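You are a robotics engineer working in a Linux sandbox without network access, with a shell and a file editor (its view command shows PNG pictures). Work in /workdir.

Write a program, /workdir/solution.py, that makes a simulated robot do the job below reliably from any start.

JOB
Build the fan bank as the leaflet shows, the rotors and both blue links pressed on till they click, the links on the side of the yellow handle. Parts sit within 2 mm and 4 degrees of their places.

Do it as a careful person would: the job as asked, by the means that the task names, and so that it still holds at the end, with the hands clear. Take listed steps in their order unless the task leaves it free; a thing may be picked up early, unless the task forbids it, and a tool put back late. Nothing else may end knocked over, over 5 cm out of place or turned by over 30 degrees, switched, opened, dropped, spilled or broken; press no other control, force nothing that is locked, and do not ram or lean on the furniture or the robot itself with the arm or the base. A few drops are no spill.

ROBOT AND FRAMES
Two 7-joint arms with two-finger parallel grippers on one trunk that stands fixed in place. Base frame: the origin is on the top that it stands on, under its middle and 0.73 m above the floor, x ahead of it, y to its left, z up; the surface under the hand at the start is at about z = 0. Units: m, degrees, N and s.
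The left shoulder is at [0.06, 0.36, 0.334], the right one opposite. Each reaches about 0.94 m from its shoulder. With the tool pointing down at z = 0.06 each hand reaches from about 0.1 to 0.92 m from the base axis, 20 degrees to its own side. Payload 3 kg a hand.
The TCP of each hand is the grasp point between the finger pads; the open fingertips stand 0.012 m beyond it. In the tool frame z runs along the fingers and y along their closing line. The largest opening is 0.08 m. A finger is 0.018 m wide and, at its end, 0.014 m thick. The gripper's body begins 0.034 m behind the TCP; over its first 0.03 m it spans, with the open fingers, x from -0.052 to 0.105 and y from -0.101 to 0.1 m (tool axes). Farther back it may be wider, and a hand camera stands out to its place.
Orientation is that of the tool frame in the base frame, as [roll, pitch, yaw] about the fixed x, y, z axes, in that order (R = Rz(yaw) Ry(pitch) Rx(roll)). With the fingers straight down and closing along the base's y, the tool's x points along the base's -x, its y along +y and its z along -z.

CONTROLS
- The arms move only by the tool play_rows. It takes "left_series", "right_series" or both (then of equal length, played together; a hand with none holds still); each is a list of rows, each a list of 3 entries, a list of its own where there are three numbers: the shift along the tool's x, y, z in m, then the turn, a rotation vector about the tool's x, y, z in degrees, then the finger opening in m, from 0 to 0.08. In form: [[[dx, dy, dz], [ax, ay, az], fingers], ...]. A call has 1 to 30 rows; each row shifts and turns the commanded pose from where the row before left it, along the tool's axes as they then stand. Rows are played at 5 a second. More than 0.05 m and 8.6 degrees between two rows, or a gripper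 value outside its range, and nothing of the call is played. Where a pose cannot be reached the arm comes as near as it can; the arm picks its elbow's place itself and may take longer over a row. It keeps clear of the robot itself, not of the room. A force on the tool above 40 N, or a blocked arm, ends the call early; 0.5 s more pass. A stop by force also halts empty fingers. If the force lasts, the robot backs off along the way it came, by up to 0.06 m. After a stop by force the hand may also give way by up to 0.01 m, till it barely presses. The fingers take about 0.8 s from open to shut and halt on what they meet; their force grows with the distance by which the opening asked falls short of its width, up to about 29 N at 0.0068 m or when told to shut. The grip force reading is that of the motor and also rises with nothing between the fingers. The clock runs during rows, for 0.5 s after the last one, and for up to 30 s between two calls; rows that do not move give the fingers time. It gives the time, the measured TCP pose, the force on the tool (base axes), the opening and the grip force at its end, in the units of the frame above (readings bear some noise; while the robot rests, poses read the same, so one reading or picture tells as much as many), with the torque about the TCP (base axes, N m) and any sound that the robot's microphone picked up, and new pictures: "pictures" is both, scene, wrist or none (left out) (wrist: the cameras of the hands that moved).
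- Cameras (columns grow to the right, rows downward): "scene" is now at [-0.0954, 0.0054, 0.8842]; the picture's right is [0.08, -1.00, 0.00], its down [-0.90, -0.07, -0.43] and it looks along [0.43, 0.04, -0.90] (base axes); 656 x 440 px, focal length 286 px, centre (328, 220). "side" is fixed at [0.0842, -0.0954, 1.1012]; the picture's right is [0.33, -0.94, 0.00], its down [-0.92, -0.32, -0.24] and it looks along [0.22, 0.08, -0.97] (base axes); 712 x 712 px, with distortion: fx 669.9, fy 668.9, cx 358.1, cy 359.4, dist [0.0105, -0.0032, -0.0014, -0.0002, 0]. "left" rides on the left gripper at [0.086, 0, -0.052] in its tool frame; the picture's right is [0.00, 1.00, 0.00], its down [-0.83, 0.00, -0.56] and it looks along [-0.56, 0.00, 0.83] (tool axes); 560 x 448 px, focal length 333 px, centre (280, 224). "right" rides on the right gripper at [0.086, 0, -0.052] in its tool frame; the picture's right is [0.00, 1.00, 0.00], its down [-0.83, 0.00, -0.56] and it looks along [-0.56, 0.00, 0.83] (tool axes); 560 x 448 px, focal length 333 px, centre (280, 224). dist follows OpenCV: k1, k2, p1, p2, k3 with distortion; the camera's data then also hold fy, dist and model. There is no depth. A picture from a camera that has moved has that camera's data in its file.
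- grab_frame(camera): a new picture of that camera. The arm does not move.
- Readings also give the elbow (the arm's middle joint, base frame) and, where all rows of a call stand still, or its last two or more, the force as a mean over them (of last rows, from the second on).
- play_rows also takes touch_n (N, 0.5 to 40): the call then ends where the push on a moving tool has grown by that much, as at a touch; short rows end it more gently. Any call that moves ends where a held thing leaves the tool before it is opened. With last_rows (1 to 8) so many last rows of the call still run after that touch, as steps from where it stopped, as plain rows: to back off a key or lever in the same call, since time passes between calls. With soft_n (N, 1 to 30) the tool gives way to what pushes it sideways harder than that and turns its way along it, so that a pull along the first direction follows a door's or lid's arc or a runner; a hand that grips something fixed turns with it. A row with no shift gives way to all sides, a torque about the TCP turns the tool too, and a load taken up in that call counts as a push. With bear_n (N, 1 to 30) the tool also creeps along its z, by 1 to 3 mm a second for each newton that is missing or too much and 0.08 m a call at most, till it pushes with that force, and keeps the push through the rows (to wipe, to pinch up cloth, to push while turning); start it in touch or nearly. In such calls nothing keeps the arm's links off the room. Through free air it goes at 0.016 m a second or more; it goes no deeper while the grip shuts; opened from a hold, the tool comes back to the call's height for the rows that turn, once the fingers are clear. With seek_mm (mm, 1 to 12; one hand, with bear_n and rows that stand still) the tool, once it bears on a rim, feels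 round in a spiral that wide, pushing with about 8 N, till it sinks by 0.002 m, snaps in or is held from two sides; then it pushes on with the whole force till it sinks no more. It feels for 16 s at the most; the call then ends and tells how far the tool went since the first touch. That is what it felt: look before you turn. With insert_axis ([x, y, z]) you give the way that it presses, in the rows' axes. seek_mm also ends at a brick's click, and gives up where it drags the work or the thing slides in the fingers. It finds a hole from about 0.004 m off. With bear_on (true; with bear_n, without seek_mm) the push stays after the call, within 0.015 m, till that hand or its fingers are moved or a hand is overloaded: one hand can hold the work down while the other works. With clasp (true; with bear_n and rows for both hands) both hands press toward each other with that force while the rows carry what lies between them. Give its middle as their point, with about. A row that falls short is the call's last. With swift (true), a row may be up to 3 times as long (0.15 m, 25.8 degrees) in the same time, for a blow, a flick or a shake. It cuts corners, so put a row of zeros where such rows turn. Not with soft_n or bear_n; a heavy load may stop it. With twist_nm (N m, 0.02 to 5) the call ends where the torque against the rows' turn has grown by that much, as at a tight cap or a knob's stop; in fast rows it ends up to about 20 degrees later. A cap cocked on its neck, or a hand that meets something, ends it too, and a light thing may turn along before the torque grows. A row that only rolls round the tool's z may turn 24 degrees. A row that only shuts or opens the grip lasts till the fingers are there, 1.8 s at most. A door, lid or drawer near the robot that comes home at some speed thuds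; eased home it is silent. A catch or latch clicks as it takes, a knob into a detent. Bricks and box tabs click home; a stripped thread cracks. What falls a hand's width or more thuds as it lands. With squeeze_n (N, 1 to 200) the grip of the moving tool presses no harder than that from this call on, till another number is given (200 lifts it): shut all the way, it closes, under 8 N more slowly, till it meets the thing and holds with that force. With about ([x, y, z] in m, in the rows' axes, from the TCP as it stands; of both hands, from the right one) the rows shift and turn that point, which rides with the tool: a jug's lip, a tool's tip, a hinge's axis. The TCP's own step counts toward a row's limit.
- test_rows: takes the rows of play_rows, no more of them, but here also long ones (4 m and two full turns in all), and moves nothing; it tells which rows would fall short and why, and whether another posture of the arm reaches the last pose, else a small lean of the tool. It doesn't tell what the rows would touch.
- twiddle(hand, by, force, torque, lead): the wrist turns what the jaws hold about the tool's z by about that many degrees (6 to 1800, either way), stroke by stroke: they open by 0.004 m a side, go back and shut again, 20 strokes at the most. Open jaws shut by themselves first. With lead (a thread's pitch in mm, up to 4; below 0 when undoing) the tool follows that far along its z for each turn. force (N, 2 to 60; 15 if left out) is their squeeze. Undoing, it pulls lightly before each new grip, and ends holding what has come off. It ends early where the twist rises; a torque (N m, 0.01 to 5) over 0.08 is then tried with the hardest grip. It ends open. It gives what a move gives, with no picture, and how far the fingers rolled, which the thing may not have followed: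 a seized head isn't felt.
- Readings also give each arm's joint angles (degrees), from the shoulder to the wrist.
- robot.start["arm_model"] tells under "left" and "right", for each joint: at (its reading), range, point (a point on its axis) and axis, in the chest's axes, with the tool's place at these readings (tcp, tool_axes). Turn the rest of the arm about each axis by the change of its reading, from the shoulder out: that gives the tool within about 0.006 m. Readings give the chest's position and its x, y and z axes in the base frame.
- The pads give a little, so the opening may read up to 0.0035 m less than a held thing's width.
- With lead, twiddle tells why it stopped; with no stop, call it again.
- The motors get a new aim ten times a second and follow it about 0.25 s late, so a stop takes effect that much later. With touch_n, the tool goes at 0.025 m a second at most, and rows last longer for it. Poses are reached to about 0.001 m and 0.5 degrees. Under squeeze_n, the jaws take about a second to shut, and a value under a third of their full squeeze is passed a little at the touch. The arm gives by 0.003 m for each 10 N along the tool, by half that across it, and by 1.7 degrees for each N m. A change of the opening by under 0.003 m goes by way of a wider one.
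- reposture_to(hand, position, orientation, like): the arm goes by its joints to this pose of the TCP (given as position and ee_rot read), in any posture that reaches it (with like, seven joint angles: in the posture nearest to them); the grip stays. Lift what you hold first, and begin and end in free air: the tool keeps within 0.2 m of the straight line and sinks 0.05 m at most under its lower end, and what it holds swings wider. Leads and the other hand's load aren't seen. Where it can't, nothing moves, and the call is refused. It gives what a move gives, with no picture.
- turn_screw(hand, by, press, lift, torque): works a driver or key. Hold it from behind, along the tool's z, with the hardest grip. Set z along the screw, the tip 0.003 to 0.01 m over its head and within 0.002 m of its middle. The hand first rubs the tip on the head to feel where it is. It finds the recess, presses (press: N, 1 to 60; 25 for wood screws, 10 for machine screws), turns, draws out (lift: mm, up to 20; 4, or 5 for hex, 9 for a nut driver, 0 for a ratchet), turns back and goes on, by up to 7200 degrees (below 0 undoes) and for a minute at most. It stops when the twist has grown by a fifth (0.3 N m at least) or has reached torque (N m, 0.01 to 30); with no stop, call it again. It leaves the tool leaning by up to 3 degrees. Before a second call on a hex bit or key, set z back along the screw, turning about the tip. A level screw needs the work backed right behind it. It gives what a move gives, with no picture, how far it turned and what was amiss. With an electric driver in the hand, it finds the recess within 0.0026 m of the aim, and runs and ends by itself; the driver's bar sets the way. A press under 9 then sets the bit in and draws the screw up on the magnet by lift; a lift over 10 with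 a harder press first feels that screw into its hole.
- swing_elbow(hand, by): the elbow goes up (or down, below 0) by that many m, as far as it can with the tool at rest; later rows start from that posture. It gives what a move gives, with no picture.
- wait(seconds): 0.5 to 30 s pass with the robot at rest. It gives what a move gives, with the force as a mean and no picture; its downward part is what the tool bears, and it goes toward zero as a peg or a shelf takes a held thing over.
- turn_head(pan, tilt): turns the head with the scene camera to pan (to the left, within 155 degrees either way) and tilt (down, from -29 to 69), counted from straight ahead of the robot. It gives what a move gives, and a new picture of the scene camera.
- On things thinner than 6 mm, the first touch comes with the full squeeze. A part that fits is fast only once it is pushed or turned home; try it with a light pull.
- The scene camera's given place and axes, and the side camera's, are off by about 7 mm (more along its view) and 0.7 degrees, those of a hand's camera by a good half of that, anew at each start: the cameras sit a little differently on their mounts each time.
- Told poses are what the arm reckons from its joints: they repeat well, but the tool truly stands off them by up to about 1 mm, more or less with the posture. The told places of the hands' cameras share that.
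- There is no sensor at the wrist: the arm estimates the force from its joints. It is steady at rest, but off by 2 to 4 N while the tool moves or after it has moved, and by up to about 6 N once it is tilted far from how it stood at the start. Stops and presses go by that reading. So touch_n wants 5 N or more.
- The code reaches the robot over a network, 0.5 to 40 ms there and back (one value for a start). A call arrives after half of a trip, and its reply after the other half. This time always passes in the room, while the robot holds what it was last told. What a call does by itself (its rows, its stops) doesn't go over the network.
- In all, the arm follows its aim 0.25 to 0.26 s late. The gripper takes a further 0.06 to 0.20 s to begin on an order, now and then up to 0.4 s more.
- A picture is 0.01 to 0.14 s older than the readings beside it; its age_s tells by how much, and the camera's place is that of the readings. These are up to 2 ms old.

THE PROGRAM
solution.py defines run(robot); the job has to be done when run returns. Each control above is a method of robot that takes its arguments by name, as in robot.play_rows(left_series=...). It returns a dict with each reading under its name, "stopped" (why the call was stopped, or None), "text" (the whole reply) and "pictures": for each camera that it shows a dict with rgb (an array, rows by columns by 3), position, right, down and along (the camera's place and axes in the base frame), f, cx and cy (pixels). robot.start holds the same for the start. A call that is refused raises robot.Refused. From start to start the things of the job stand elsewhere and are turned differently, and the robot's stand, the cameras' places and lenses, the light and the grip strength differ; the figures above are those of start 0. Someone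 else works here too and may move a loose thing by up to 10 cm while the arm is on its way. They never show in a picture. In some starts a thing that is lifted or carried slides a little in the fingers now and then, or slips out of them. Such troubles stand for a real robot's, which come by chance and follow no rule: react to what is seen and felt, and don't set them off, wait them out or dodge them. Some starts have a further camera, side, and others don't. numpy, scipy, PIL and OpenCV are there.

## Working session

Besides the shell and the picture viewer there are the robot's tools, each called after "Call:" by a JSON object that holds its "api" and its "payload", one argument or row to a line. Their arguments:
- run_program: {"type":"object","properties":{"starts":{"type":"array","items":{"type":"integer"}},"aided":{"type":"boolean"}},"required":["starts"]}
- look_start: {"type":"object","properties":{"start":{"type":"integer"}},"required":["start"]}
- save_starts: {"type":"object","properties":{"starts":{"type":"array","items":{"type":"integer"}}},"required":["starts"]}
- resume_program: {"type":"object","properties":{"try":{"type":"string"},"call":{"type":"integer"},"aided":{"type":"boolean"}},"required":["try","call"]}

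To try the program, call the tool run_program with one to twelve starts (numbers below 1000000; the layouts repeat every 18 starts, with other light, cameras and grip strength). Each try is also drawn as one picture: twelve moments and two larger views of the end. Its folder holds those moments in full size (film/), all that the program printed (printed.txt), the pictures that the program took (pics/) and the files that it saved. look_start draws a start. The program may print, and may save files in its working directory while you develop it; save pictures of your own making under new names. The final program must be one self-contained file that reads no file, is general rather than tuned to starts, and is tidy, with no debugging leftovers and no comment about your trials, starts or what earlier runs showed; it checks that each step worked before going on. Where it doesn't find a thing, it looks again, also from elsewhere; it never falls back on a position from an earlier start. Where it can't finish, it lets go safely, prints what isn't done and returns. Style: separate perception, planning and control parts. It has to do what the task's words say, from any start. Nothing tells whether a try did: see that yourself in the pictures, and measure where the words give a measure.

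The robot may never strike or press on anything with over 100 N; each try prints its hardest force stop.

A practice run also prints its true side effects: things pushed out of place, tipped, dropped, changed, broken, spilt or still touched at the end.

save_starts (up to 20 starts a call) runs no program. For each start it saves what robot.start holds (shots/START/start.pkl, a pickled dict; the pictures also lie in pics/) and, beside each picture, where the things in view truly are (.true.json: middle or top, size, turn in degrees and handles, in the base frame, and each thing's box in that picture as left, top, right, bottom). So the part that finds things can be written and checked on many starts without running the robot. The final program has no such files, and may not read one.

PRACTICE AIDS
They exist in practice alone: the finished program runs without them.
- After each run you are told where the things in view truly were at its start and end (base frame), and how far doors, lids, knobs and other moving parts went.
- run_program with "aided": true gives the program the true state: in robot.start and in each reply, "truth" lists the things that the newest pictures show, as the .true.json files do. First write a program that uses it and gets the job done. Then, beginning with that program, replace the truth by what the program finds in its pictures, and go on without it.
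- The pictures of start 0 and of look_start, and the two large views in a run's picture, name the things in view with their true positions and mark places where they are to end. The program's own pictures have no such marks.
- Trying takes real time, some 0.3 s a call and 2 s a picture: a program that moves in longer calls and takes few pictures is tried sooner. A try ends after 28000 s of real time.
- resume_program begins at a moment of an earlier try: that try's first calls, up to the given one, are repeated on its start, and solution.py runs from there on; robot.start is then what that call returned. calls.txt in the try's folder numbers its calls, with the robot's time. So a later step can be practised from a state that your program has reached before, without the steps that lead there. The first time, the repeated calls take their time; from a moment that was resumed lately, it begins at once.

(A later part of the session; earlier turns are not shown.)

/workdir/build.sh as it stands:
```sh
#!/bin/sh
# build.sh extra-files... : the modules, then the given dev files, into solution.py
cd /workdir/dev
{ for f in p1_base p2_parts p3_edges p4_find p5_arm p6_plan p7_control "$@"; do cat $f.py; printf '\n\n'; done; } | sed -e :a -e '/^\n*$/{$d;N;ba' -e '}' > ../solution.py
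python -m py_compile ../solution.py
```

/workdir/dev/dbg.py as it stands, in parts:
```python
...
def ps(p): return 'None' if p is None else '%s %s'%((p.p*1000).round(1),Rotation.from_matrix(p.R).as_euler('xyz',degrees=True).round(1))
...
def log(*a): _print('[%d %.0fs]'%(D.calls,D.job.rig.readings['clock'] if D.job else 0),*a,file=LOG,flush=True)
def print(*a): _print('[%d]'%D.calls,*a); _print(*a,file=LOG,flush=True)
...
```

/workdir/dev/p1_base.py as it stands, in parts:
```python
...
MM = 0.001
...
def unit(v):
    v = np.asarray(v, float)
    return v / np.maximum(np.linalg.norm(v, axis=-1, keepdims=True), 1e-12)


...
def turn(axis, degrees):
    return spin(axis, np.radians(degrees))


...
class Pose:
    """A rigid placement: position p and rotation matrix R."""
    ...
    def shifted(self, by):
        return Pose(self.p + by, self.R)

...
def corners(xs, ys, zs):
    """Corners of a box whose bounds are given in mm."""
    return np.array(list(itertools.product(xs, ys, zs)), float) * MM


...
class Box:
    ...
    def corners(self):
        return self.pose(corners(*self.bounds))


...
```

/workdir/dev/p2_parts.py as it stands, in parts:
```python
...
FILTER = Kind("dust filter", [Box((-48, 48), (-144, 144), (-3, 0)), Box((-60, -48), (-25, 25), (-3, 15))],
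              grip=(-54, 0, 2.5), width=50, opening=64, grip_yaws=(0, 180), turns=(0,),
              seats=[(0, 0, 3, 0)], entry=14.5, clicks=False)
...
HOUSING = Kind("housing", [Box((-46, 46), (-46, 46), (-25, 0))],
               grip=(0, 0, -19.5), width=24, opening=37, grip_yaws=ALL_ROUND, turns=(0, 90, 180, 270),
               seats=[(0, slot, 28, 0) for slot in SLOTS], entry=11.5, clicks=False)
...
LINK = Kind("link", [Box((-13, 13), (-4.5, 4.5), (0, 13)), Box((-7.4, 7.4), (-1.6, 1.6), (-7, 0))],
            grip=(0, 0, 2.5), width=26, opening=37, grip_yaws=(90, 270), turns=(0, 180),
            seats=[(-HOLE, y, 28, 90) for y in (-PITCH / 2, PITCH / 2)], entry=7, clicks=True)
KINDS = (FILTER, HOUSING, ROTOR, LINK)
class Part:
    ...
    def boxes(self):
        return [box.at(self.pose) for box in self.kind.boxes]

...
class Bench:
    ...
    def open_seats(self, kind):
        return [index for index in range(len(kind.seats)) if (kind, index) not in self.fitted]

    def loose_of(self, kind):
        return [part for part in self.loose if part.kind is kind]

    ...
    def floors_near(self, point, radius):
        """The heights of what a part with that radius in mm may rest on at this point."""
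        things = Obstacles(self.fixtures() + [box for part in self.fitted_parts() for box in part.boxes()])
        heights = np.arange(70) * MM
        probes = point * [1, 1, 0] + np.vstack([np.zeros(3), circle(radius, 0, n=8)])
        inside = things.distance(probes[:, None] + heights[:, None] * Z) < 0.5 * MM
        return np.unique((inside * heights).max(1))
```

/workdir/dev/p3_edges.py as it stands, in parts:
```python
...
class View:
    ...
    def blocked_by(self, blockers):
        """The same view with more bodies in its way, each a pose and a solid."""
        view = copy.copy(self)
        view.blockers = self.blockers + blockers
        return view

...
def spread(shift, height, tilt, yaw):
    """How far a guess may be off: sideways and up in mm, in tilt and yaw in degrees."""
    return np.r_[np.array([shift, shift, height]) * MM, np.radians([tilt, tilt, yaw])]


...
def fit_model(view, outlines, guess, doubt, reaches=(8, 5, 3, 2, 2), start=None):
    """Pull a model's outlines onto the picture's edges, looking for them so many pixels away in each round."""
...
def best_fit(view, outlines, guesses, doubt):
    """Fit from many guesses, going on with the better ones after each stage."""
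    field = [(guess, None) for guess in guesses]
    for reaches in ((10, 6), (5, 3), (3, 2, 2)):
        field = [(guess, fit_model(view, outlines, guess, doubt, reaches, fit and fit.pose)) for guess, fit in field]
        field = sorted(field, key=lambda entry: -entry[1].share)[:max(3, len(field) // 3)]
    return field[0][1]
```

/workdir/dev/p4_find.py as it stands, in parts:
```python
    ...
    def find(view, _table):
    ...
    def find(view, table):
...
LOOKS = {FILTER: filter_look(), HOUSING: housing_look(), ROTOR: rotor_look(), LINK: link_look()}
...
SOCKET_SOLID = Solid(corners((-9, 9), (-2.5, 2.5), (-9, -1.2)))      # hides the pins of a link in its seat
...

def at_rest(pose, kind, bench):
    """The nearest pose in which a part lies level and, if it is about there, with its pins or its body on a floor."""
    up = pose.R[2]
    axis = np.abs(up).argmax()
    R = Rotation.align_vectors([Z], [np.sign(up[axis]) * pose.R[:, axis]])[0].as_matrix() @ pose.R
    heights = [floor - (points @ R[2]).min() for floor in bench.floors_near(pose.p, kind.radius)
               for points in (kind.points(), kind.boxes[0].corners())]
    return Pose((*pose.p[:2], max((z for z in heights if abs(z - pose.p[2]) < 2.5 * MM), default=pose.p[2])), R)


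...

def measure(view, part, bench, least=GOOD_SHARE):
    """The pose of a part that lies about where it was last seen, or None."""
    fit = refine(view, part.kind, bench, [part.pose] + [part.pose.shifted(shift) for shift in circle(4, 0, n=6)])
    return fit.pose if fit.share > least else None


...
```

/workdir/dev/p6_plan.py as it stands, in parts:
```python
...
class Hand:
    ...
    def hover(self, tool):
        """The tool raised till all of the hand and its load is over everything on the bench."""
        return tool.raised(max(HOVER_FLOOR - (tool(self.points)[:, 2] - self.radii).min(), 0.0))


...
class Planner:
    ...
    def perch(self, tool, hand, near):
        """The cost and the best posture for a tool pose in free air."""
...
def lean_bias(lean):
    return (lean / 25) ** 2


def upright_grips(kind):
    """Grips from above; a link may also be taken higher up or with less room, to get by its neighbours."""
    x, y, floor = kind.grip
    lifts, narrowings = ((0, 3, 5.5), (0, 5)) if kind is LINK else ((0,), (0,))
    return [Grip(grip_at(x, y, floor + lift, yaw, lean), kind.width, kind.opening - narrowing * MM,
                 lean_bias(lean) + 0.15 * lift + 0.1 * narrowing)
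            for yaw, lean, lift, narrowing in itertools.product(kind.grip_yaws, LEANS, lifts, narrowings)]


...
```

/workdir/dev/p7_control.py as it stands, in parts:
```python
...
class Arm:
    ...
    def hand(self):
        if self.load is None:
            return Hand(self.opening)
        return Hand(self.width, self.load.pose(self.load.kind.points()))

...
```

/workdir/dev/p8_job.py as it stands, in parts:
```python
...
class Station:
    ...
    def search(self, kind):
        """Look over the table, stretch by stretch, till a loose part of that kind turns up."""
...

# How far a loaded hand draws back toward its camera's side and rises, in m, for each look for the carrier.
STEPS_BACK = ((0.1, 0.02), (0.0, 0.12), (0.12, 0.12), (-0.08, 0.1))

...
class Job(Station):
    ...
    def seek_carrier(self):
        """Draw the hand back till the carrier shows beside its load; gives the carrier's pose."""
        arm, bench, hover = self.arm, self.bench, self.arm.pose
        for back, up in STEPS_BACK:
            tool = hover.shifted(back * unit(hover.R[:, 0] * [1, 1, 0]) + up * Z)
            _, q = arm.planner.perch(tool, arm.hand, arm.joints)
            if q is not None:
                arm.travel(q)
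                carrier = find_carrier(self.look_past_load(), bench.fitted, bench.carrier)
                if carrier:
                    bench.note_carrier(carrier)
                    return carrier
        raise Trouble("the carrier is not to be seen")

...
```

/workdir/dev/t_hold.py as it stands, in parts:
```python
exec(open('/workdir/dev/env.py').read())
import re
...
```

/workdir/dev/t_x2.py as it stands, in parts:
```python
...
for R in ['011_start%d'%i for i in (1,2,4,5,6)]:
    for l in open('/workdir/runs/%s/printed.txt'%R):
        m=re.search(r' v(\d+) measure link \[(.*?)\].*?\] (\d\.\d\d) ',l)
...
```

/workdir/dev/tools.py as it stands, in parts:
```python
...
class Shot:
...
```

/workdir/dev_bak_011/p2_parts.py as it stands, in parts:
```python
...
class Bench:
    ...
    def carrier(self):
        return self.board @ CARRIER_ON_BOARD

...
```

```bash
cd /workdir && cp -r dev dev_bak_012 && python - <<'E'
import re
p='dev/p4_find.py'; s=open(p).read()
a=s.index('def at_rest('); b=s.index('def measure(view')
s=s[:a]+'''def at_rest(view, pose, kind, bench):
    """Level poses that look about like this one: with the part's pins or its body on a floor, or else as high as it."""
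    axis = np.abs(pose.R[2]).argmax()
    R = Rotation.align_vectors([Z], [np.sign(pose.R[2, axis]) * pose.R[:, axis]])[0].as_matrix() @ pose.R
    drops = [pose.p[2] - floor + (points @ R[2]).min() for floor in bench.floors_near(pose.p, kind.radius)
             for points in (kind.points(), kind.boxes[0].corners())]
    least = min((drop for drop in drops if abs(drop) < 2.5 * MM), default=0.0)
    sight = pose.p - view.camera.p
    return [Pose(pose.p - sight * drop / sight[2], R)
            for drop in {least, *(drop for drop in drops if 2.5 * MM < abs(drop) < 9 * MM)}]


def refine(view, kind, bench, guesses):
    """The best fit of a part from these guesses; one that has it lie at rest is preferred."""
    look = LOOKS[kind]
    if kind is LINK and not bench.open_seats(HOUSING):
        view = view.blocked_by([(bench.carrier @ seat, SOCKET_SOLID) for seat in LINK.seats])
    free = best_fit(view, look.outlines, guesses, look.doubt)
    if free.share > 0.4:
        doubt = np.minimum(look.doubt, spread(5, 0.15, 0.15, 15))
        fits = [fit_model(view, look.outlines, pose, doubt, (5, 3, 2, 2))
                for pose in at_rest(view, free.pose, kind, bench)]
        resting = max(fits, key=lambda fit: fit.share - 8 * abs(fit.pose.p[2] - free.pose.p[2]))
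        if resting.share > free.share - 0.12:
            return resting
    return free


'''+s[b:]
open(p,'w').write(s)
E
cat > dev/t_reg.py <<'E'
import sys
exec(open('/workdir/dev/env.py').read())
import re
# re-run every logged "measure" of loose parts and compare with the truth
for R in sys.argv[1:]:
    f='/workdir/runs/%s/log.txt'%R
    if not os.path.exists(f): f='/workdir/runs/%s/printed.txt'%R
    L=open(f).read().splitlines()
    for i,l in enumerate(L):
        m=re.search(r'v(\d+) measure (dust filter|housing|rotor|link) \[(.*?)\]',l)
        if not m or 'SEATED' in L[i+1]: continue
        n=int(m[1]); old=np.array(m[3].split(),float)
        try: s=Shot(R,n)
        except Exception as e: continue
        k=[k for k in KINDS if k.name==m[2]][0]
        p=min(s.bench.loose_of(k),key=lambda p:np.linalg.norm(p.pose.p*1000-old))
        r=measure(s.view,p,s.bench,0.33)
        if r is None or np.linalg.norm(r.p*1000-old)>0.8: print(R,n,k.name,old,'->',ps(r),l[l.find('TRUE'):])
E
cat dev/env.py; ls runs; (python dev/t_reg.py 012_start3 012_start8 011_start1 011_start2 011_start3 & python dev/t_reg.py 012_start7 012_start9 011_start4 011_start5 011_start6; wait)
```

```text
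for f in ('p1_base','p2_parts','p3_edges','p4_find','p5_arm','p6_plan','tools'): exec(open(f'/workdir/dev/{f}.py').read())
002_start0
003_start0
004_start0
005_start0
006_start0
007_start0
008_start0
008_start1
009_start1
009_start10
009_start13
009_start3
009_start6
009_start8
010_start0
011_start1
011_start2
011_start3
011_start4
011_start5
011_start6
012_start3
012_start7
012_start8
012_start9
011_start5 96 link [ 260.5 -161.8   44.2] -> [ 258.7 -161.9   47. ] [ 0.   0.  89.9] TRUE [ 259. -162.   50.] y-90.0 t0
011_start6 15 dust filter [ 451.7 -115.8   23.7] -> [ 452.3 -115.3   24.6] [ 0.   0.3 -0.3] TRUE [ 446. -115.   32.] y-90.0 t0
012_start3 65 link [ 460.6 -258.2   28.5] -> [ 464.6 -259.3   21. ] [ 0. -0. 90.] TRUE [ 465. -260.   25.] y90.0 t0
012_start3 66 link [ 460.4 -258.2   28.1] -> [ 463.8 -259.2   22. ] [ 0.   0.  89.6] TRUE [ 465. -260.   25.] y90.0 t0
012_start3 67 link [ 460.  -259.6   26.9] -> [ 464.4 -259.2   21. ] [ 0.  -0.  89.7] TRUE [ 465. -260.   25.] y90.0 t0
011_start3 70 dust filter [310.4 -14.6  35.5] -> [311.4 -14.9  35.6] [ 0.   0.3 -1. ] TRUE [305. -14.  43.] y-91.0 t0
```

```bash
cd /workdir && python - <<'E'
p='dev/p6_plan.py'; s=open(p).read()
s=s.replace('''    """Grips from above; a link may also be taken higher up or with less room, to get by its neighbours."""
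''','''    """Grips from above. A link may also be taken higher up or with less room, to get by its neighbours.

    The filter's plate is best kept away from under the camera, from which it would hide the carrier.
    """
''')
s=s.replace('''                 lean_bias(lean) + 0.15 * lift + 0.1 * narrowing)
''','''                 lean_bias(lean) + 0.15 * lift + 0.1 * narrowing + 1.5 * (kind is FILTER and yaw != 0))
''')
open(p,'w').write(s)
p='dev/p8_job.py'; s=open(p).read()
s=s.replace('''# How far a loaded hand draws back toward its camera's side and rises, in m, for each look for the carrier.
STEPS_BACK = ((0.1, 0.02), (0.0, 0.12), (0.12, 0.12), (-0.08, 0.1))''','''# For each look for the carrier: how far a loaded hand draws back toward its camera's side and rises, in m, and by
# how many degrees it leans to lift the camera.
STEPS_BACK = ((0.07, 0.02, 30), (0.1, 0.02, 0), (0.0, 0.12, 0), (0.1, 0.1, 20), (-0.08, 0.1, 0))''')
s=s.replace('''        for back, up in STEPS_BACK:
            tool = hover.shifted(back * unit(hover.R[:, 0] * [1, 1, 0]) + up * Z)
''','''        for back, up, lean in STEPS_BACK:
            tool = (hover @ Pose(R=turn(Y, lean))).shifted(back * unit(hover.R[:, 0] * [1, 1, 0]) + up * Z)
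''')
s=s.replace("_, q = arm.planner.perch(tool, arm.hand, arm.joints)","_, q = arm.planner.perch(arm.hand.hover(tool), arm.hand, arm.joints)")
open(p,'w').write(s)
E
cat dev/t_plan.py; python dev/t_plan.py 3 8 0 | grep -i filter; sed -n 90,300p runs/012_start8/log.txt | cut -c1-170 | grep -v "carrier d\|sink to" | head -120
```

```text
for f in ('p1_base','p2_parts','p3_edges','p5_arm','p6_plan','tools'): exec(open(f'/workdir/dev/{f}.py').read())
class A:
    def __init__(s,side,pl): s.side,s.planner,s.joints=side,pl,PARKED
def setup(s):
    d=load(f'/workdir/shots/{s}/start.pkl'); T=truth(s); chest=Pose(d['chest position'],np.array(d['chest axes']).T)
    C={k:Chain(d['arm_model'][k],chest) for k in ('left','right')}
    B=[t for t in T if 'board' in t['name']][0]['centre']; L=[t for t in T if 'leaflet' in t['name']][0]['centre']
    bench=Bench(level([B[0],B[1],0.014]),level([L[0]-0.095-B[0],L[1]-B[1],0]))
    for t in T:
        c=np.array(t['centre'])
        if 'housing' in t['name']: bench.loose.append(Part(HOUSING,level([c[0],c[1],0.039],t['yaw'])))
        if 'rotor' in t['name']: bench.loose.append(Part(ROTOR,level(c+[0,0,0.010],t['yaw'])))
        if 'filter' in t['name']: P=level([c[0],c[1],0.026],t['yaw']+90); bench.loose.append(Part(FILTER,P@Pose([0.006,0,0])))
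        if 'link' in t['name']:
            if t['tilt']: c[2]-=0.0005
            P=Pose(c,turn(Z,t['yaw'])@turn(X,t['tilt'])); bench.loose.append(Part(LINK,P@Pose([0,0,-0.003])))
    arms=[A('left',Planner(C['left'],C['right'])),A('right',Planner(C['right'],C['left']))]
    for a in arms: a.planner.set_room(bench.large_things())
    return bench,arms
if __name__=='__main__':
  for s in map(int,sys.argv[1:]):
    bench,arms=setup(s); line='%2d'%s; t0=time.time(); act=None
    for kind in KINDS:
        line+=' '+kind.name.split()[-1][0].upper()+':'
        for it in range(8):
            if not bench.open_seats(kind): break
            part=bench.loose_of(kind)[0]; m=plan_move({a:0.3*(a is not act) for a in arms},bench,part)
            if not m.arm: line+=' NONE'; bench.loose.remove(part); bench.fitted.append((kind,bench.open_seats(kind)[0])); continue
            act=m.arm; c,g,q=choose_goal(m.arm.planner,bench,part,m.grip,m.goals,m.posture)
            tool=part.pose@m.grip.tool; lean=np.degrees(np.arcsin(tool.R[2,0]))
            line+=' %s%.1f'%(m.arm.side[0],m.cost)+('/%d'%round(lean) if abs(lean)>1 else '')+('*' if abs(m.posture[4])>1.8 else '')+{'seat':'','stand':'>st','spot':'>SPOT'}[g.place]
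            if g.place=='seat': bench.loose.remove(part); bench.fitted.append((kind,g.index))
            else: part.pose=g.pose if g.place=='spot' else g.frame
    print(line,'%.0fs'%(time.time()-t0),flush=True)
[244 283s]   v48 hold d[-0.2 -0.   1.3] [-0.4  0.1 -4.2] 0.97
[250 289s]   v49 hold d[ 0. -0. -0.] [ 0.  0. -0.] 0.97
[256 295s]     pressed housing left 0.1 d[ 0.3 -0.3  0.1] [-0.3 -0.3  0. ]
[259 298s]   v50 measure housing [301.2  35.5  46.9] [ 0.1 -0.  -0.1] d[ 0.  -0.  -0.1] [ 0.  -0.2  0.1] 0.93   TRUE [300.  35.  35.] y-90.0 t0
[259 298s]   SEATED housing 1
[259 298s] PLAN housing [310.  388.6  34.9] [ 0.  -0.1  3.7] right cost 1.3 lean -10 open 37 seat [ 44  67  44  67 -45  53  -5]
[267 313s]   v51 measure housing [306.9 388.6  39.4] [-0.1 -0.   3.7] d[-3.2  0.   4.4] [-0.1  0.   0. ] 0.93   TRUE [308. 388.  27.] y-176.0 t0
[267 313s] PLAN housing [306.9 388.6  39.4] [-0.1 -0.   3.7] right cost 0.8 lean -9 open 37 seat [ 46  68  42  63 -36  56 -40]
[270 316s]   v52 measure housing [306.7 388.5  39.2] [-0.   0.   3.8] d[-0.1 -0.  -0.1] [0.1 0.1 0.1] 0.90   TRUE [308. 388.  27.] y-176.0 t0
[276 321s]   v53 measure housing [306.7 388.4  39.4] [-0.  -0.   3.7] d[-0.1 -0.1  0.2] [-0.  -0.1 -0.1] 0.90   TRUE [308. 388.  27.] y-176.0 t0
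[282 328s]     grasp True 22.6 39.5
[284 330s]   v54 hold d[ 0.4  0.2 -0.1] [-0. -0.  0.] 0.93
[288 335s]   v55 hold d[-0.   0.1  0. ] [-0.  0. -0.] 0.94
[294 341s]   v56 hold d[-0.1  0.1  0. ] [-0.  -0.  -0.1] 0.95
[300 347s]     pressed housing left -0.4 d[ 0.1  0.2 -0.4] [-0.2  0.1  0.1]
[303 350s]   v57 measure housing [299.3 129.3  47.1] [-0.  -0.  -0.1] d[ 0.   0.3 -0.2] [0.  0.2 0. ] 0.92   TRUE [301. 129.  35.] y180.0 t0
[303 350s]   SEATED housing 2
[303 350s] PLAN rotor [ 280.3 -190.6   34. ] [ 0. -0.  0.] left cost 0.8 lean 0 open 45 seat [ 55  30  13 118 -11  34 -14]
[311 364s]   v58 measure rotor [ 281.3 -189.7   33.9] [0. 0. 0.] d[ 1.   0.9 -0. ] [0. 0. 0.] 0.91   TRUE [ 280. -190.   24.] y-90.0 t0
[317 369s]   v59 measure rotor [ 281.3 -189.7   34.1] [-0.  0. -0.] d[-0.  -0.   0.1] [-0.1  0.  -0. ] 0.83   TRUE [ 280. -190.   24.] y-90.0 t0
[323 375s]     grasp True 30.3 39.1
[325 377s]   v60 hold d[0.1 0.2 0.1] [ 0.  -0.1 -0. ] 0.95
[328 379s]   v61 hold d[-0.1  0.   0. ] [ 0.   0.1 -0. ] 0.94
[334 384s]   v62 hold d[-0. -0.  0.] [-0.  0. -0.] 0.94
[339 390s]    ! play_rows heard: snap
[340 391s]     pressed rotor left 0.2 d[ 0.5 -0.4  0.2] [0.  0.1 0.1]
[343 393s]   v63 measure rotor [300.8 -59.1  45.5] [-0.  -0.  -0.3] d[ 0.3 -0.4 -0.2] [-0.1  0.1  0. ] 0.89   TRUE [300. -59.  36.] y-60.0 t0
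[343 393s]   SEATED rotor 0
[343 393s] PLAN rotor [ 279.7 -310.5   34. ] [ 0.  0. -0.] left cost 0.8 lean -10 open 45 seat [ 39  51  37  94 -31  40 -34]
[347 398s]   v64 measure rotor [ 281.2 -309.8   34. ] [-0. -0. -0.] d[ 1.5  0.6 -0. ] [-0. -0. -0.] 0.87   TRUE [ 280. -310.   24.] y-90.0 t0
[353 404s]   v65 measure rotor [ 281. -310.   34.] [-0.1  0.  -0. ] d[-0.2 -0.1  0.1] [-0.1  0.   0. ] 0.84   TRUE [ 280. -310.   24.] y-90.0 t0
[359 410s]     grasp True 30.3 39.3
[361 411s]   v66 hold d[-0.   0.2  0. ] [-0.1  0.   0. ] 0.85
[365 416s]   v67 hold d[-0.   0.1  0.1] [-0.   0.1  0. ] 0.94
[371 421s]   v68 hold d[-0. -0.  0.] [-0. -0. -0.] 0.93
[376 427s]    ! play_rows heard: snap
[377 428s]     pressed rotor left 0.4 d[ 0.2 -0.3  0.4] [-0.2 -0.2  0.2]
[380 430s]   v69 measure rotor [301.6  35.5  45.9] [-0.  -0.  -0.3] d[ 0.3 -0.3  0.1] [ 0.1 -0.1 -0. ] 0.87   TRUE [301.  35.  36.] y-30.0 t0
[380 430s]   SEATED rotor 1
[380 430s] PLAN rotor [ 404.4 -300.8   34. ] [ 0.  0. -0.] right cost 0.8 lean 0 open 45 seat [  8   1   2 165   0  14  10]
[389 444s]   v70 measure rotor [ 405.  -299.2   34. ] [ 0.  0. -0.] d[ 0.5  1.6 -0. ] [ 0.  0. -0.] 0.87   TRUE [ 405. -300.   24.] y-90.0 t0
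[395 449s]   v71 measure rotor [ 405.1 -299.    34. ] [-0.  0. -0.] d[ 0.1  0.2 -0. ] [-0.  0. -0.] 0.87   TRUE [ 405. -300.   24.] y-90.0 t0
[401 454s]     grasp True 30.3 39.1
[403 456s]   v72 hold d[-0.1  0.3 -0.1] [-0.   0.1  0. ] 0.96
[406 459s]   v73 hold d[-0.   0.1  0. ] [-0.   0.1  0. ] 0.89
[411 464s]    ! play_rows stopped in row 5 (right hand): the held thing left the tool; the commanded pose is now the measured one
the rotor slipped out of the fingers
[415 468s] v74 stock L(502,-314,21/t0) L(186,-165,4/t90) R(300,129,45/t0)
[415 468s] PLAN rotor [300.5 129.7  45.5] [-0.   0.  -0.1] right cost 0.4 lean 0 open 45 seat [ 59  23   4 128  -4  29  66]
[420 473s]   v75 measure rotor [300.  129.4  47.2] [ 0.  -0.  -0.1] d[-0.5 -0.3  1.7] [ 0. -0. -0.] 0.91   TRUE [301. 129.  38.] y-30.0 t0
[426 478s]   v76 measure rotor [299.9 129.3  47.3] [-0.   0.  -0.1] d[-0.  -0.1  0.1] [-0.  0.  0.] 0.83   TRUE [301. 129.  38.] y-30.0 t0
[428 480s]     grasp True 30.3 39.0
[429 482s]    ! play_rows heard: snap
[430 483s]     pressed rotor left 0.3 d[0.9 0.4 0.3] [ 0.  -0.   0.1]
[433 485s]   v77 measure rotor [299.9 129.8  45.9] [ 0.  -0.  -0.1] d[ 0.5  0.1 -0.2] [ 0.1 -0.4 -0. ] 0.91   TRUE [301. 130.  36.] y-30.0 t0
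[433 485s]   SEATED rotor 2
[437 490s] v78 stock L(502,-314,21/t0) L(185,-165,4/t89)
[437 490s] PLAN link [ 185.5 -165.1    4.5] [  90.    -0.  -126.1] left cost 3.7 lean 0 open 37 spot [ 69  22   8 130  -6  28  45]
[445 506s]   v79 measure link [ 187.2 -164.5    4.6] [  90.    -0.  -126.3] d[1.7 0.6 0. ] [-0.  -0.  -0.2] 0.95   TRUE [ 184. -163.    5.] y54.0 t90
[451 513s]   v80 measure link [ 186.6 -164.4    4.6] [  90.1    0.  -126.3] d[-0.6  0.1  0. ] [-0.  -0.1 -0. ] 0.86   TRUE [ 184. -163.    5.] y54.0 t90
[457 518s]     grasp True 25.2 39.0
[459 520s]   v81 hold d[0.1 0.  0.1] [ 0.2 -0.5 -0.1] 0.99
[464 526s]   v82 hold d[ 0.1 -0.  -0. ] [-0.2 -1.6  0.3] 0.94
[478 546s] v83 stock L(502,-314,21/t0) L(379,-305,18/t90)
[478 546s] PLAN link [ 379.4 -305.6   18.5] [ 90.   0. 135.] left cost 0.8 lean 45 open 37 stand [37 53 25 85 36 45 70]
[482 550s]   v84 measure link [ 379.6 -305.7   18.5] [ 90.   0. 135.] d[ 0.2 -0.1 -0. ] [ 0.  -0.   0.1] 0.89   TRUE [ 381. -304.   19.] y-45.0 t90
[488 556s]   v85 measure link [ 379.4 -305.8   18.5] [ 90.    0.  134.7] d[-0.2 -0.1  0. ] [-0.   0.  -0.3] 0.79   TRUE [ 381. -304.   19.] y-45.0 t90
[494 562s]     grasp True 25.2 39.2
[496 564s]   v86 hold d[ 0.2 -0.   0.4] [ 0.2 -0.9  0. ] 0.96
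[500 568s]   v87 hold d[-0.1  0.1 -0.1] [ 0.3 -0.3 -0.1] 0.92
[500 568s]   v87 stand d[ 0.8  0.7 -0.2] [-0.   0.1 -0.2] 0.90
[506 573s]   v88 hold d[0.  0.1 0.1] [ 1.  -0.7 -0.2] 0.91
[506 573s]   v88 stand d[ 0.  0. -0.] [-0.  0.  0.] 0.85
[520 589s] v89 stock L(502,-314,21/t0) L(464,-209,22/t0)
[520 589s] PLAN link [ 464.7 -209.2   22. ] [-0.  -0.  90.5] left cost 0.7 lean 9 open 37 seat [47 47  8 84  2 55 51]
[525 595s]   v90 measure link [ 464.4 -209.3   22. ] [ 0.  -0.  90.7] d[-0.3 -0.1 -0. ] [0.  0.  0.1] 0.96   TRUE [ 464. -210.   25.] y-89.0 t0
[531 600s]   v91 measure link [ 464.5 -209.    21.9] [ 0.   0.  90.4] d[ 0.1  0.3 -0. ] [-0.   0.  -0.3] 0.87   TRUE [ 464. -210.   25.] y-89.0 t0
[537 606s]     grasp True 25.2 38.7
[539 608s]   v92 hold d[0.1 0.1 0.1] [-0.   0.7 -0.3] 0.98
[543 612s]   v93 hold d[0. 0. 0.] [-0.2  0.2 -0.2] 0.99
[549 617s]   v94 hold d[-0.  0. -0.] [-0.  -0.2 -0. ] 0.93
[554 622s]    ! play_rows heard: snap
[555 623s]     pressed link left -0.3 d[ 0.  -0.1 -0.3] [-0.   0.1 -0.1]
[558 625s]   v95 measure link [259.4 -11.1  47. ] [ 0.   0.  89.1] d[ 0.2 -0.  -0.2] [ 0.1  0.  -0.6] 0.92   TRUE [259. -12.  50.] y-91.0 t0
[558 625s]   SEATED link 0
[562 630s] v96 stock L(515,-316,18/t90)
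[562 630s] PLAN link [ 515.8 -316.5   18.5] [  90.    -0.  -115.1] left cost 1.9 lean -32 open 37 stand [ 54  55   4  77 -46  27  68]
[566 635s]   v97 measure link [ 515.9 -316.4   18.4] [  90.    -0.  -115.2] d[ 0.1  0.1 -0.1] [-0.  -0.  -0.1] 0.93   TRUE [ 512. -316.   19.] y-115.0 t90
[572 641s]   v98 measure link [ 516.7 -316.8   18.3] [  89.9    0.  -115.2] d[ 0.7 -0.3 -0.1] [ 0.1  0.  -0. ] 0.96   TRUE [ 512. -316.   19.] y-115.0 t90
[578 646s]     grasp True 25.2 38.5
[580 648s]   v99 hold d[0.5 0.  0.8] [-0.1  4.2  0.1] 0.98
[585 654s]   v100 hold d[ 0.2 -0.   0.3] [ 0.6  1.2 -0.2] 0.76
[585 654s]   v100 stand d[0.9 0.3 0.4] [ 0.1 -0.   0. ] 0.77
[591 660s]   v101 hold d[-0.  -0.   0.1] [ 0.2 -0.7 -0.1] 0.87
[591 660s]   v101 stand d[-0.1  0.   0. ] [ 0. -0. -0.] 0.68
[602 672s] v102 stock L(464,-210,22/t0)
[602 672s] PLAN link [ 464.7 -210.2   22. ] [  0.    0.  -90.8] left cost 0.7 lean 0 open 37 seat [53 44  2 90 -2 46 55]
[607 678s]   v103 measure link [ 464.2 -209.8   22. ] [ -0.   -0.  -90.9] d[-0.4  0.5 -0. ] [-0.   0.  -0.1] 0.95   TRUE [ 463. -211.   25.] y89.0 t0
[613 683s]   v104 measure link [ 463.9 -209.9   21.9] [ -0.   -0.  -91.1] d[-0.3 -0.1 -0.1] [-0.  -0.  -0.2] 0.85   TRUE [ 463. -211.   25.] y89.0 t0
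[619 689s]     grasp True 25.2 39.2
[621 691s]   v105 hold d[-0.   0.2 -0.1] [-0.1  0.6 -0.2] 0.98
[625 696s]   v106 hold d[ 0.  0. -0.] [-0.1  0.4  0.3] 0.96
[631 700s]   v107 hold d[-0.  0.  0.] [ 0.  -0.3 -0.2] 0.94
[636 705s]    ! play_rows heard: snap
[637 706s]     pressed link left -0.2 d[-0.4  0.1 -0.2] [-0.1  0.2  0.1]
[640 708s]   v108 measure link [259.1  82.9  47. ] [ 0.  0. 90.] d[-0.  -0.1 -0.3] [-0.  -0.   0.1] 0.82   TRUE [259.  82.  50.] y90.0 t0
[640 708s]   SEATED link 1
[644 713s]   v109 measure housing [300.  -58.5  47.4] [ 0.  -0.  -0.3] d[-0.3 -0.3 -0.4] [ 0.2 -0.1 -0.1] 0.95   TRUE [300. -59.  35.] y-90.0 t0
[644 713s]   SEATED housing 0
[644 713s]   v109 measure housing [301.   35.7  47. ] [-0.  -0.  -0.2] d[ 0.3 -0.1 -0.5] [ 0.2 -0.1  0.1] 0.93   TRUE [301.  35.  35.] y-90.0 t0
[644 713s]   SEATED housing 1
[644 713s]   v109 measure housing [301.1 130.3  46.6] [-0.1  0.  -0.1] d[-0.1  0.4 -0.6] [ 0.1 -0.1  0.1] 0.93   TRUE [300. 130.  35.] y-180.0 t0
[644 713s]   SEATED housing 2
[644 713s]   v109 measure rotor [300.3 -58.4  46.7] [-0.   0.  -0.3] d[-0.  -0.2 -0.1] [ 0.2 -0.1 -0. ] 0.78   TRUE [300. -59.  36.] y-60.0 t0
[644 713s]   SEATED rotor 0
[644 713s]   v109 measure rotor [301.   35.8  45.4] [ 0.  -0.  -0.3] d[ 0.3  0.  -1.1] [ 0.2 -0.1  0. ] 0.87   TRUE [301.  35.  36.] y-30.0 t0
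[644 713s]   SEATED rotor 1
[644 713s]   v109 measure rotor [301.  130.2  46.1] [-0.   0.  -0.3] d[-0.1  0.4 -0.1] [ 0.2 -0.1  0. ] 0.93   TRUE [300. 130.  36.] y-30.0 t0
[644 713s]   SEATED rotor 2
[644 713s]   v109 measure link [258.9 -11.   47. ] [ 0. -0. 89.] d[-0.3 -0.  -0.7] [ 0.2 -0.1 -0.8] 0.57   TRUE [259. -12.  50.] y-91.0 t0
```

```bash
cd /workdir && python dev/t_plan.py 3 8 && ./build.sh p8_job dbg
```

```text
 3 F: l2.4/20 H: r0.9 l1.6/20 l0.6 R: l0.5 l1.2/-10 l0.7 L: l1.2/45>st l0.8/10 l2.7>SPOT l0.9/45>st r0.8 17s
 8 F: r2.1/20 H: r0.7 r1.1/-10 r0.8/-10 R: l0.7 l1.0/-10 r0.8 L: l5.2>SPOT l0.9/45>st l0.7/10 l2.0/-32>st l0.8/10 17s
```

Call:
{"api": "run_program", "payload": {
  "starts": [10,11,12,13,14,15,16,17],
  "aided": true
}}

```text
start 10: the program ran to its end; ended at 527 s after 470 calls; force stops 0; side effects: none; picture: runs/013_start10/film.png
truly, at the start (base frame, m): dust filter middle [0.396, -0.065, 0.032], turned -90.0 degrees; fan housing middle [0.235, 0.163, 0.027], turned -90.0 degrees; fan housing middle [0.313, 0.319, 0.027], turned 107.0 degrees; fan housing middle [0.382, 0.178, 0.027], turned 25.0 degrees; pink rotor middle [0.23, -0.29, 0.024], turned -90.0 degrees; pink rotor middle [0.23, -0.41, 0.024], turned -90.0 degrees; pink rotor middle [0.355, -0.4, 0.024], turned -90.0 degrees; blue link middle [0.327, -0.318, 0.019], turned -156.0 degrees; blue link middle [0.478, -0.368, 0.01], turned -58.0 degrees; fan leaflet middle [0.58, -0.065, 0.133], turned -90.0 degrees; teal work board middle [0.31, -0.065, 0.012], turned -90.0 degrees
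truly, at the end (base frame, m): dust filter middle [0.244, -0.066, 0.028], turned -90.0 degrees; fan housing middle [0.25, -0.16, 0.035], turned -90.0 degrees; fan housing middle [0.25, 0.028, 0.035], turned 90.0 degrees; fan housing middle [0.251, -0.065, 0.035], turned 0.0 degrees; pink rotor middle [0.25, -0.16, 0.036], turned -60.0 degrees; pink rotor middle [0.251, -0.065, 0.036], turned -90.0 degrees; pink rotor middle [0.25, 0.028, 0.036], turned -30.0 degrees; blue link middle [0.209, -0.112, 0.05], turned 90.0 degrees; blue link middle [0.209, -0.018, 0.05], turned -91.0 degrees
[467] The fan bank is built.

start 11: the program ran to its end; ended at 538 s after 484 calls; force stops 0; side effects: none; picture: runs/013_start11/film.png
truly, at the start (base frame, m): dust filter middle [0.446, -0.015, 0.032], turned -90.0 degrees; fan housing middle [0.229, 0.234, 0.027], turned -45.0 degrees; fan housing middle [0.313, 0.382, 0.027], turned -50.0 degrees; fan housing middle [0.465, 0.35, 0.027], turned 33.0 degrees; pink rotor middle [0.28, -0.24, 0.024], turned -90.0 degrees; pink rotor middle [0.28, -0.36, 0.024], turned -90.0 degrees; pink rotor middle [0.405, -0.35, 0.024], turned -90.0 degrees; blue link middle [0.192, -0.049, 0.01], turned -30.0 degrees; blue link middle [0.426, -0.27, 0.019], turned -149.0 degrees; fan leaflet middle [0.63, -0.015, 0.133], turned -90.0 degrees; teal work board middle [0.36, -0.015, 0.012], turned -90.0 degrees; fan carrier middle [0.296, -0.015, 0.024], turned -90.0 degrees
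truly, at the end (base frame, m): dust filter middle [0.294, -0.015, 0.028], turned -90.0 degrees; fan housing middle [0.299, -0.108, 0.035], turned 180.0 degrees; fan housing middle [0.3, 0.08, 0.035], turned -90.0 degrees; fan housing middle [0.299, -0.014, 0.035], turned 0.0 degrees; pink rotor middle [0.299, -0.108, 0.036], turned -61.0 degrees; pink rotor middle [0.3, -0.014, 0.036], turned -61.0 degrees; pink rotor middle [0.3, 0.08, 0.036], turned -91.0 degrees; blue link middle [0.258, -0.061, 0.05], turned -89.0 degrees; blue link middle [0.258, 0.033, 0.05], turned 90.0 degrees
[194] the housing slipped out of the fingers
[481] The fan bank is built.

start 12: the program ran to its end; ended at 531 s after 480 calls; force stops 0; side effects: none; picture: runs/013_start12/film.png
truly, at the start (base frame, m): dust filter middle [0.446, 0.085, 0.032], turned -90.0 degrees; fan housing middle [0.285, 0.313, 0.027], turned -90.0 degrees; fan housing middle [0.258, 0.458, 0.027], turned 30.0 degrees; fan housing middle [0.451, 0.334, 0.027], turned 86.0 degrees; pink rotor middle [0.28, -0.14, 0.024], turned -90.0 degrees; pink rotor middle [0.28, -0.26, 0.024], turned -90.0 degrees; pink rotor middle [0.405, -0.25, 0.024], turned -90.0 degrees; blue link middle [0.426, -0.085, 0.019], turned 102.0 degrees; blue link middle [0.293, -0.34, 0.01], turned 12.0 degrees; fan leaflet middle [0.633, 0.034, 0.133], turned -90.0 degrees; teal work board middle [0.36, 0.085, 0.012], turned -90.0 degrees; fan carrier middle [0.296, 0.085, 0.024], turned -90.0 degrees
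truly, at the end (base frame, m): dust filter middle [0.294, 0.085, 0.028], turned -90.0 degrees; fan housing middle [0.3, -0.009, 0.035], turned -90.0 degrees; fan housing middle [0.3, 0.18, 0.035], turned 0.0 degrees; fan housing middle [0.3, 0.085, 0.035], turned 90.0 degrees; pink rotor middle [0.3, -0.009, 0.036], turned -60.0 degrees; pink rotor middle [0.3, 0.085, 0.036], turned -60.0 degrees; pink rotor middle [0.3, 0.18, 0.036], turned -60.0 degrees; blue link middle [0.259, 0.038, 0.05], turned 90.0 degrees; blue link middle [0.259, 0.132, 0.05], turned 89.0 degrees
[477] The fan bank is built.

start 13: the program ran to its end; ended at 441 s after 403 calls; force stops 0; side effects: none; picture: runs/013_start13/film.png
truly, at the start (base frame, m): dust filter middle [0.446, 0.085, 0.032], turned -90.0 degrees; fan housing middle [0.285, 0.313, 0.027], turned -90.0 degrees; fan housing middle [0.298, 0.479, 0.027], turned 22.0 degrees; fan housing middle [0.445, 0.342, 0.027], turned -13.0 degrees; pink rotor middle [0.28, -0.14, 0.024], turned -90.0 degrees; pink rotor middle [0.28, -0.26, 0.024], turned -90.0 degrees; pink rotor middle [0.405, -0.25, 0.024], turned -90.0 degrees; blue link middle [0.191, -0.016, 0.01], turned -118.0 degrees; blue link middle [0.192, -0.251, 0.01], turned -106.0 degrees; fan leaflet middle [0.628, 0.067, 0.133], turned -90.0 degrees; teal work board middle [0.36, 0.085, 0.012], turned -90.0 degrees; fan carrier middle [0.296, 0.085, 0.024], turned -90.0 degrees
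truly, at the end (base frame, m): dust filter middle [0.294, 0.085, 0.028], turned -90.0 degrees; fan housing middle [0.3, -0.009, 0.035], turned -90.0 degrees; fan housing middle [0.3, 0.179, 0.035], turned 0.0 degrees; fan housing middle [0.301, 0.085, 0.035], turned 0.0 degrees; pink rotor middle [0.3, -0.009, 0.036], turned -60.0 degrees; pink rotor middle [0.301, 0.085, 0.036], turned -30.0 degrees; pink rotor middle [0.3, 0.179, 0.036], turned -59.0 degrees; blue link middle [0.259, 0.038, 0.05], turned -90.0 degrees; blue link middle [0.259, 0.132, 0.05], turned -90.0 degrees
[400] The fan bank is built.

start 14: the program ran to its end; ended at 574 s after 530 calls; force stops 1, the hardest at 40 N; side effects: none; picture: runs/013_start14/film.png
truly, at the start (base frame, m): dust filter middle [0.446, -0.115, 0.032], turned -90.0 degrees; fan housing middle [0.416, 0.239, 0.027], turned -151.0 degrees; fan housing middle [0.197, 0.275, 0.024], turned -143.0 degrees; fan housing middle [0.463, 0.105, 0.027], turned -176.0 degrees; pink rotor middle [0.28, -0.34, 0.024], turned -90.0 degrees; pink rotor middle [0.28, -0.46, 0.024], turned -90.0 degrees; pink rotor middle [0.405, -0.45, 0.024], turned -90.0 degrees; blue link middle [0.356, -0.369, 0.019], turned -17.0 degrees; blue link middle [0.496, -0.371, 0.019], turned 100.0 degrees; fan leaflet middle [0.628, -0.09, 0.133], turned -90.0 degrees; teal work board middle [0.36, -0.115, 0.012], turned -90.0 degrees; fan carrier middle [0.296, -0.115, 0.024], turned -90.0 degrees
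truly, at the end (base frame, m): dust filter middle [0.295, -0.115, 0.028], turned -90.0 degrees; fan housing middle [0.301, -0.116, 0.035], turned -180.0 degrees; fan housing middle [0.3, -0.022, 0.035], turned 90.0 degrees; fan housing middle [0.301, -0.21, 0.035], turned 90.0 degrees; pink rotor middle [0.301, -0.21, 0.036], turned -60.0 degrees; pink rotor middle [0.301, -0.116, 0.036], turned -33.0 degrees; pink rotor middle [0.3, -0.022, 0.036], turned -30.0 degrees; blue link middle [0.259, -0.162, 0.05], turned -90.0 degrees; blue link middle [0.259, -0.068, 0.05], turned 90.0 degrees
[528] The fan bank is built.

start 15: the program ran to its end; ended at 544 s after 497 calls; force stops 0; side effects: none; picture: runs/013_start15/film.png
truly, at the start (base frame, m): dust filter middle [0.446, -0.015, 0.032], turned -90.0 degrees; fan housing middle [0.267, 0.268, 0.027], turned 85.0 degrees; fan housing middle [0.245, 0.39, 0.027], turned 169.0 degrees; fan housing middle [0.399, 0.211, 0.027], turned 96.0 degrees; pink rotor middle [0.28, -0.24, 0.024], turned -90.0 degrees; pink rotor middle [0.28, -0.36, 0.024], turned -90.0 degrees; pink rotor middle [0.405, -0.35, 0.024], turned -90.0 degrees; blue link middle [0.483, -0.328, 0.019], turned 66.0 degrees; blue link middle [0.348, -0.23, 0.019], turned 12.0 degrees; fan leaflet middle [0.63, -0.015, 0.133], turned -90.0 degrees; teal work board middle [0.36, -0.015, 0.012], turned -90.0 degrees; fan carrier middle [0.296, -0.015, 0.024], turned -90.0 degrees
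truly, at the end (base frame, m): dust filter middle [0.293, -0.015, 0.028], turned -90.0 degrees; fan housing middle [0.301, -0.015, 0.035], turned 90.0 degrees; fan housing middle [0.3, 0.08, 0.035], turned -180.0 degrees; fan housing middle [0.301, -0.109, 0.035], turned 0.0 degrees; pink rotor middle [0.301, -0.109, 0.036], turned -60.0 degrees; pink rotor middle [0.301, -0.015, 0.036], turned -30.0 degrees; pink rotor middle [0.301, 0.079, 0.036], turned -90.0 degrees; blue link middle [0.259, 0.032, 0.05], turned 90.0 degrees; blue link middle [0.259, -0.062, 0.05], turned 90.0 degrees
[140] the housing is not where it was seen
[494] The fan bank is built.

start 16: the program ran to its end; ended at 658 s after 595 calls; force stops 0; side effects: none; picture: runs/013_start16/film.png
truly, at the start (base frame, m): dust filter middle [0.446, -0.015, 0.032], turned -90.0 degrees; fan housing middle [0.287, 0.238, 0.027], turned 71.0 degrees; fan housing middle [0.325, 0.403, 0.025], turned -105.0 degrees; fan housing middle [0.454, 0.25, 0.027], turned -12.0 degrees; pink rotor middle [0.28, -0.24, 0.024], turned -90.0 degrees; pink rotor middle [0.28, -0.36, 0.024], turned -90.0 degrees; pink rotor middle [0.405, -0.35, 0.024], turned -90.0 degrees; blue link middle [0.527, -0.33, 0.01], turned 151.0 degrees; blue link middle [0.503, -0.27, 0.019], turned -38.0 degrees; fan leaflet middle [0.63, -0.015, 0.133], turned -90.0 degrees; teal work board middle [0.36, -0.015, 0.012], turned -90.0 degrees
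truly, at the end (base frame, m): dust filter middle [0.295, -0.014, 0.028], turned -90.0 degrees; fan housing middle [0.3, -0.108, 0.035], turned 90.0 degrees; fan housing middle [0.301, 0.08, 0.035], turned 180.0 degrees; fan housing middle [0.3, -0.015, 0.035], turned 0.0 degrees; pink rotor middle [0.301, -0.108, 0.036], turned -61.0 degrees; pink rotor middle [0.301, -0.014, 0.036], turned -30.0 degrees; pink rotor middle [0.301, 0.08, 0.036], turned -90.0 degrees; blue link middle [0.259, 0.032, 0.05], turned 90.0 degrees; blue link middle [0.259, -0.062, 0.05], turned 91.0 degrees
[119] the housing slipped out of the fingers
[144] the housing slipped out of the fingers
[202] the housing slipped out of the fingers
[223] the housing slipped out of the fingers
[592] The fan bank is built.

start 17: the program ran to its end; ended at 603 s after 537 calls; force stops 0; side effects: none; picture: runs/013_start17/film.png
truly, at the start (base frame, m): dust filter middle [0.446, -0.115, 0.032], turned -90.0 degrees; fan housing middle [0.285, 0.113, 0.027], turned -90.0 degrees; fan housing middle [0.206, 0.284, 0.026], turned 103.0 degrees; fan housing middle [0.458, 0.209, 0.027], turned -85.0 degrees; pink rotor middle [0.28, -0.34, 0.024], turned -90.0 degrees; pink rotor middle [0.28, -0.46, 0.024], turned -90.0 degrees; pink rotor middle [0.405, -0.45, 0.024], turned -90.0 degrees; blue link middle [0.405, -0.281, 0.019], turned -4.0 degrees; blue link middle [0.406, -0.349, 0.019], turned -137.0 degrees; fan leaflet middle [0.626, -0.098, 0.133], turned -91.0 degrees; teal work board middle [0.36, -0.115, 0.012], turned -90.0 degrees; fan carrier middle [0.296, -0.115, 0.024], turned -90.0 degrees
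truly, at the end (base frame, m): dust filter middle [0.294, -0.115, 0.028], turned -90.0 degrees; fan housing middle [0.3, -0.209, 0.035], turned -90.0 degrees; fan housing middle [0.299, -0.021, 0.035], turned 0.0 degrees; fan housing middle [0.3, -0.115, 0.035], turned -180.0 degrees; pink rotor middle [0.3, -0.209, 0.036], turned -60.0 degrees; pink rotor middle [0.3, -0.115, 0.036], turned -30.0 degrees; pink rotor middle [0.299, -0.021, 0.036], turned -31.0 degrees; blue link middle [0.259, -0.162, 0.05], turned 90.0 degrees; blue link middle [0.258, -0.068, 0.05], turned 90.0 degrees
[534] The fan bank is built.
```

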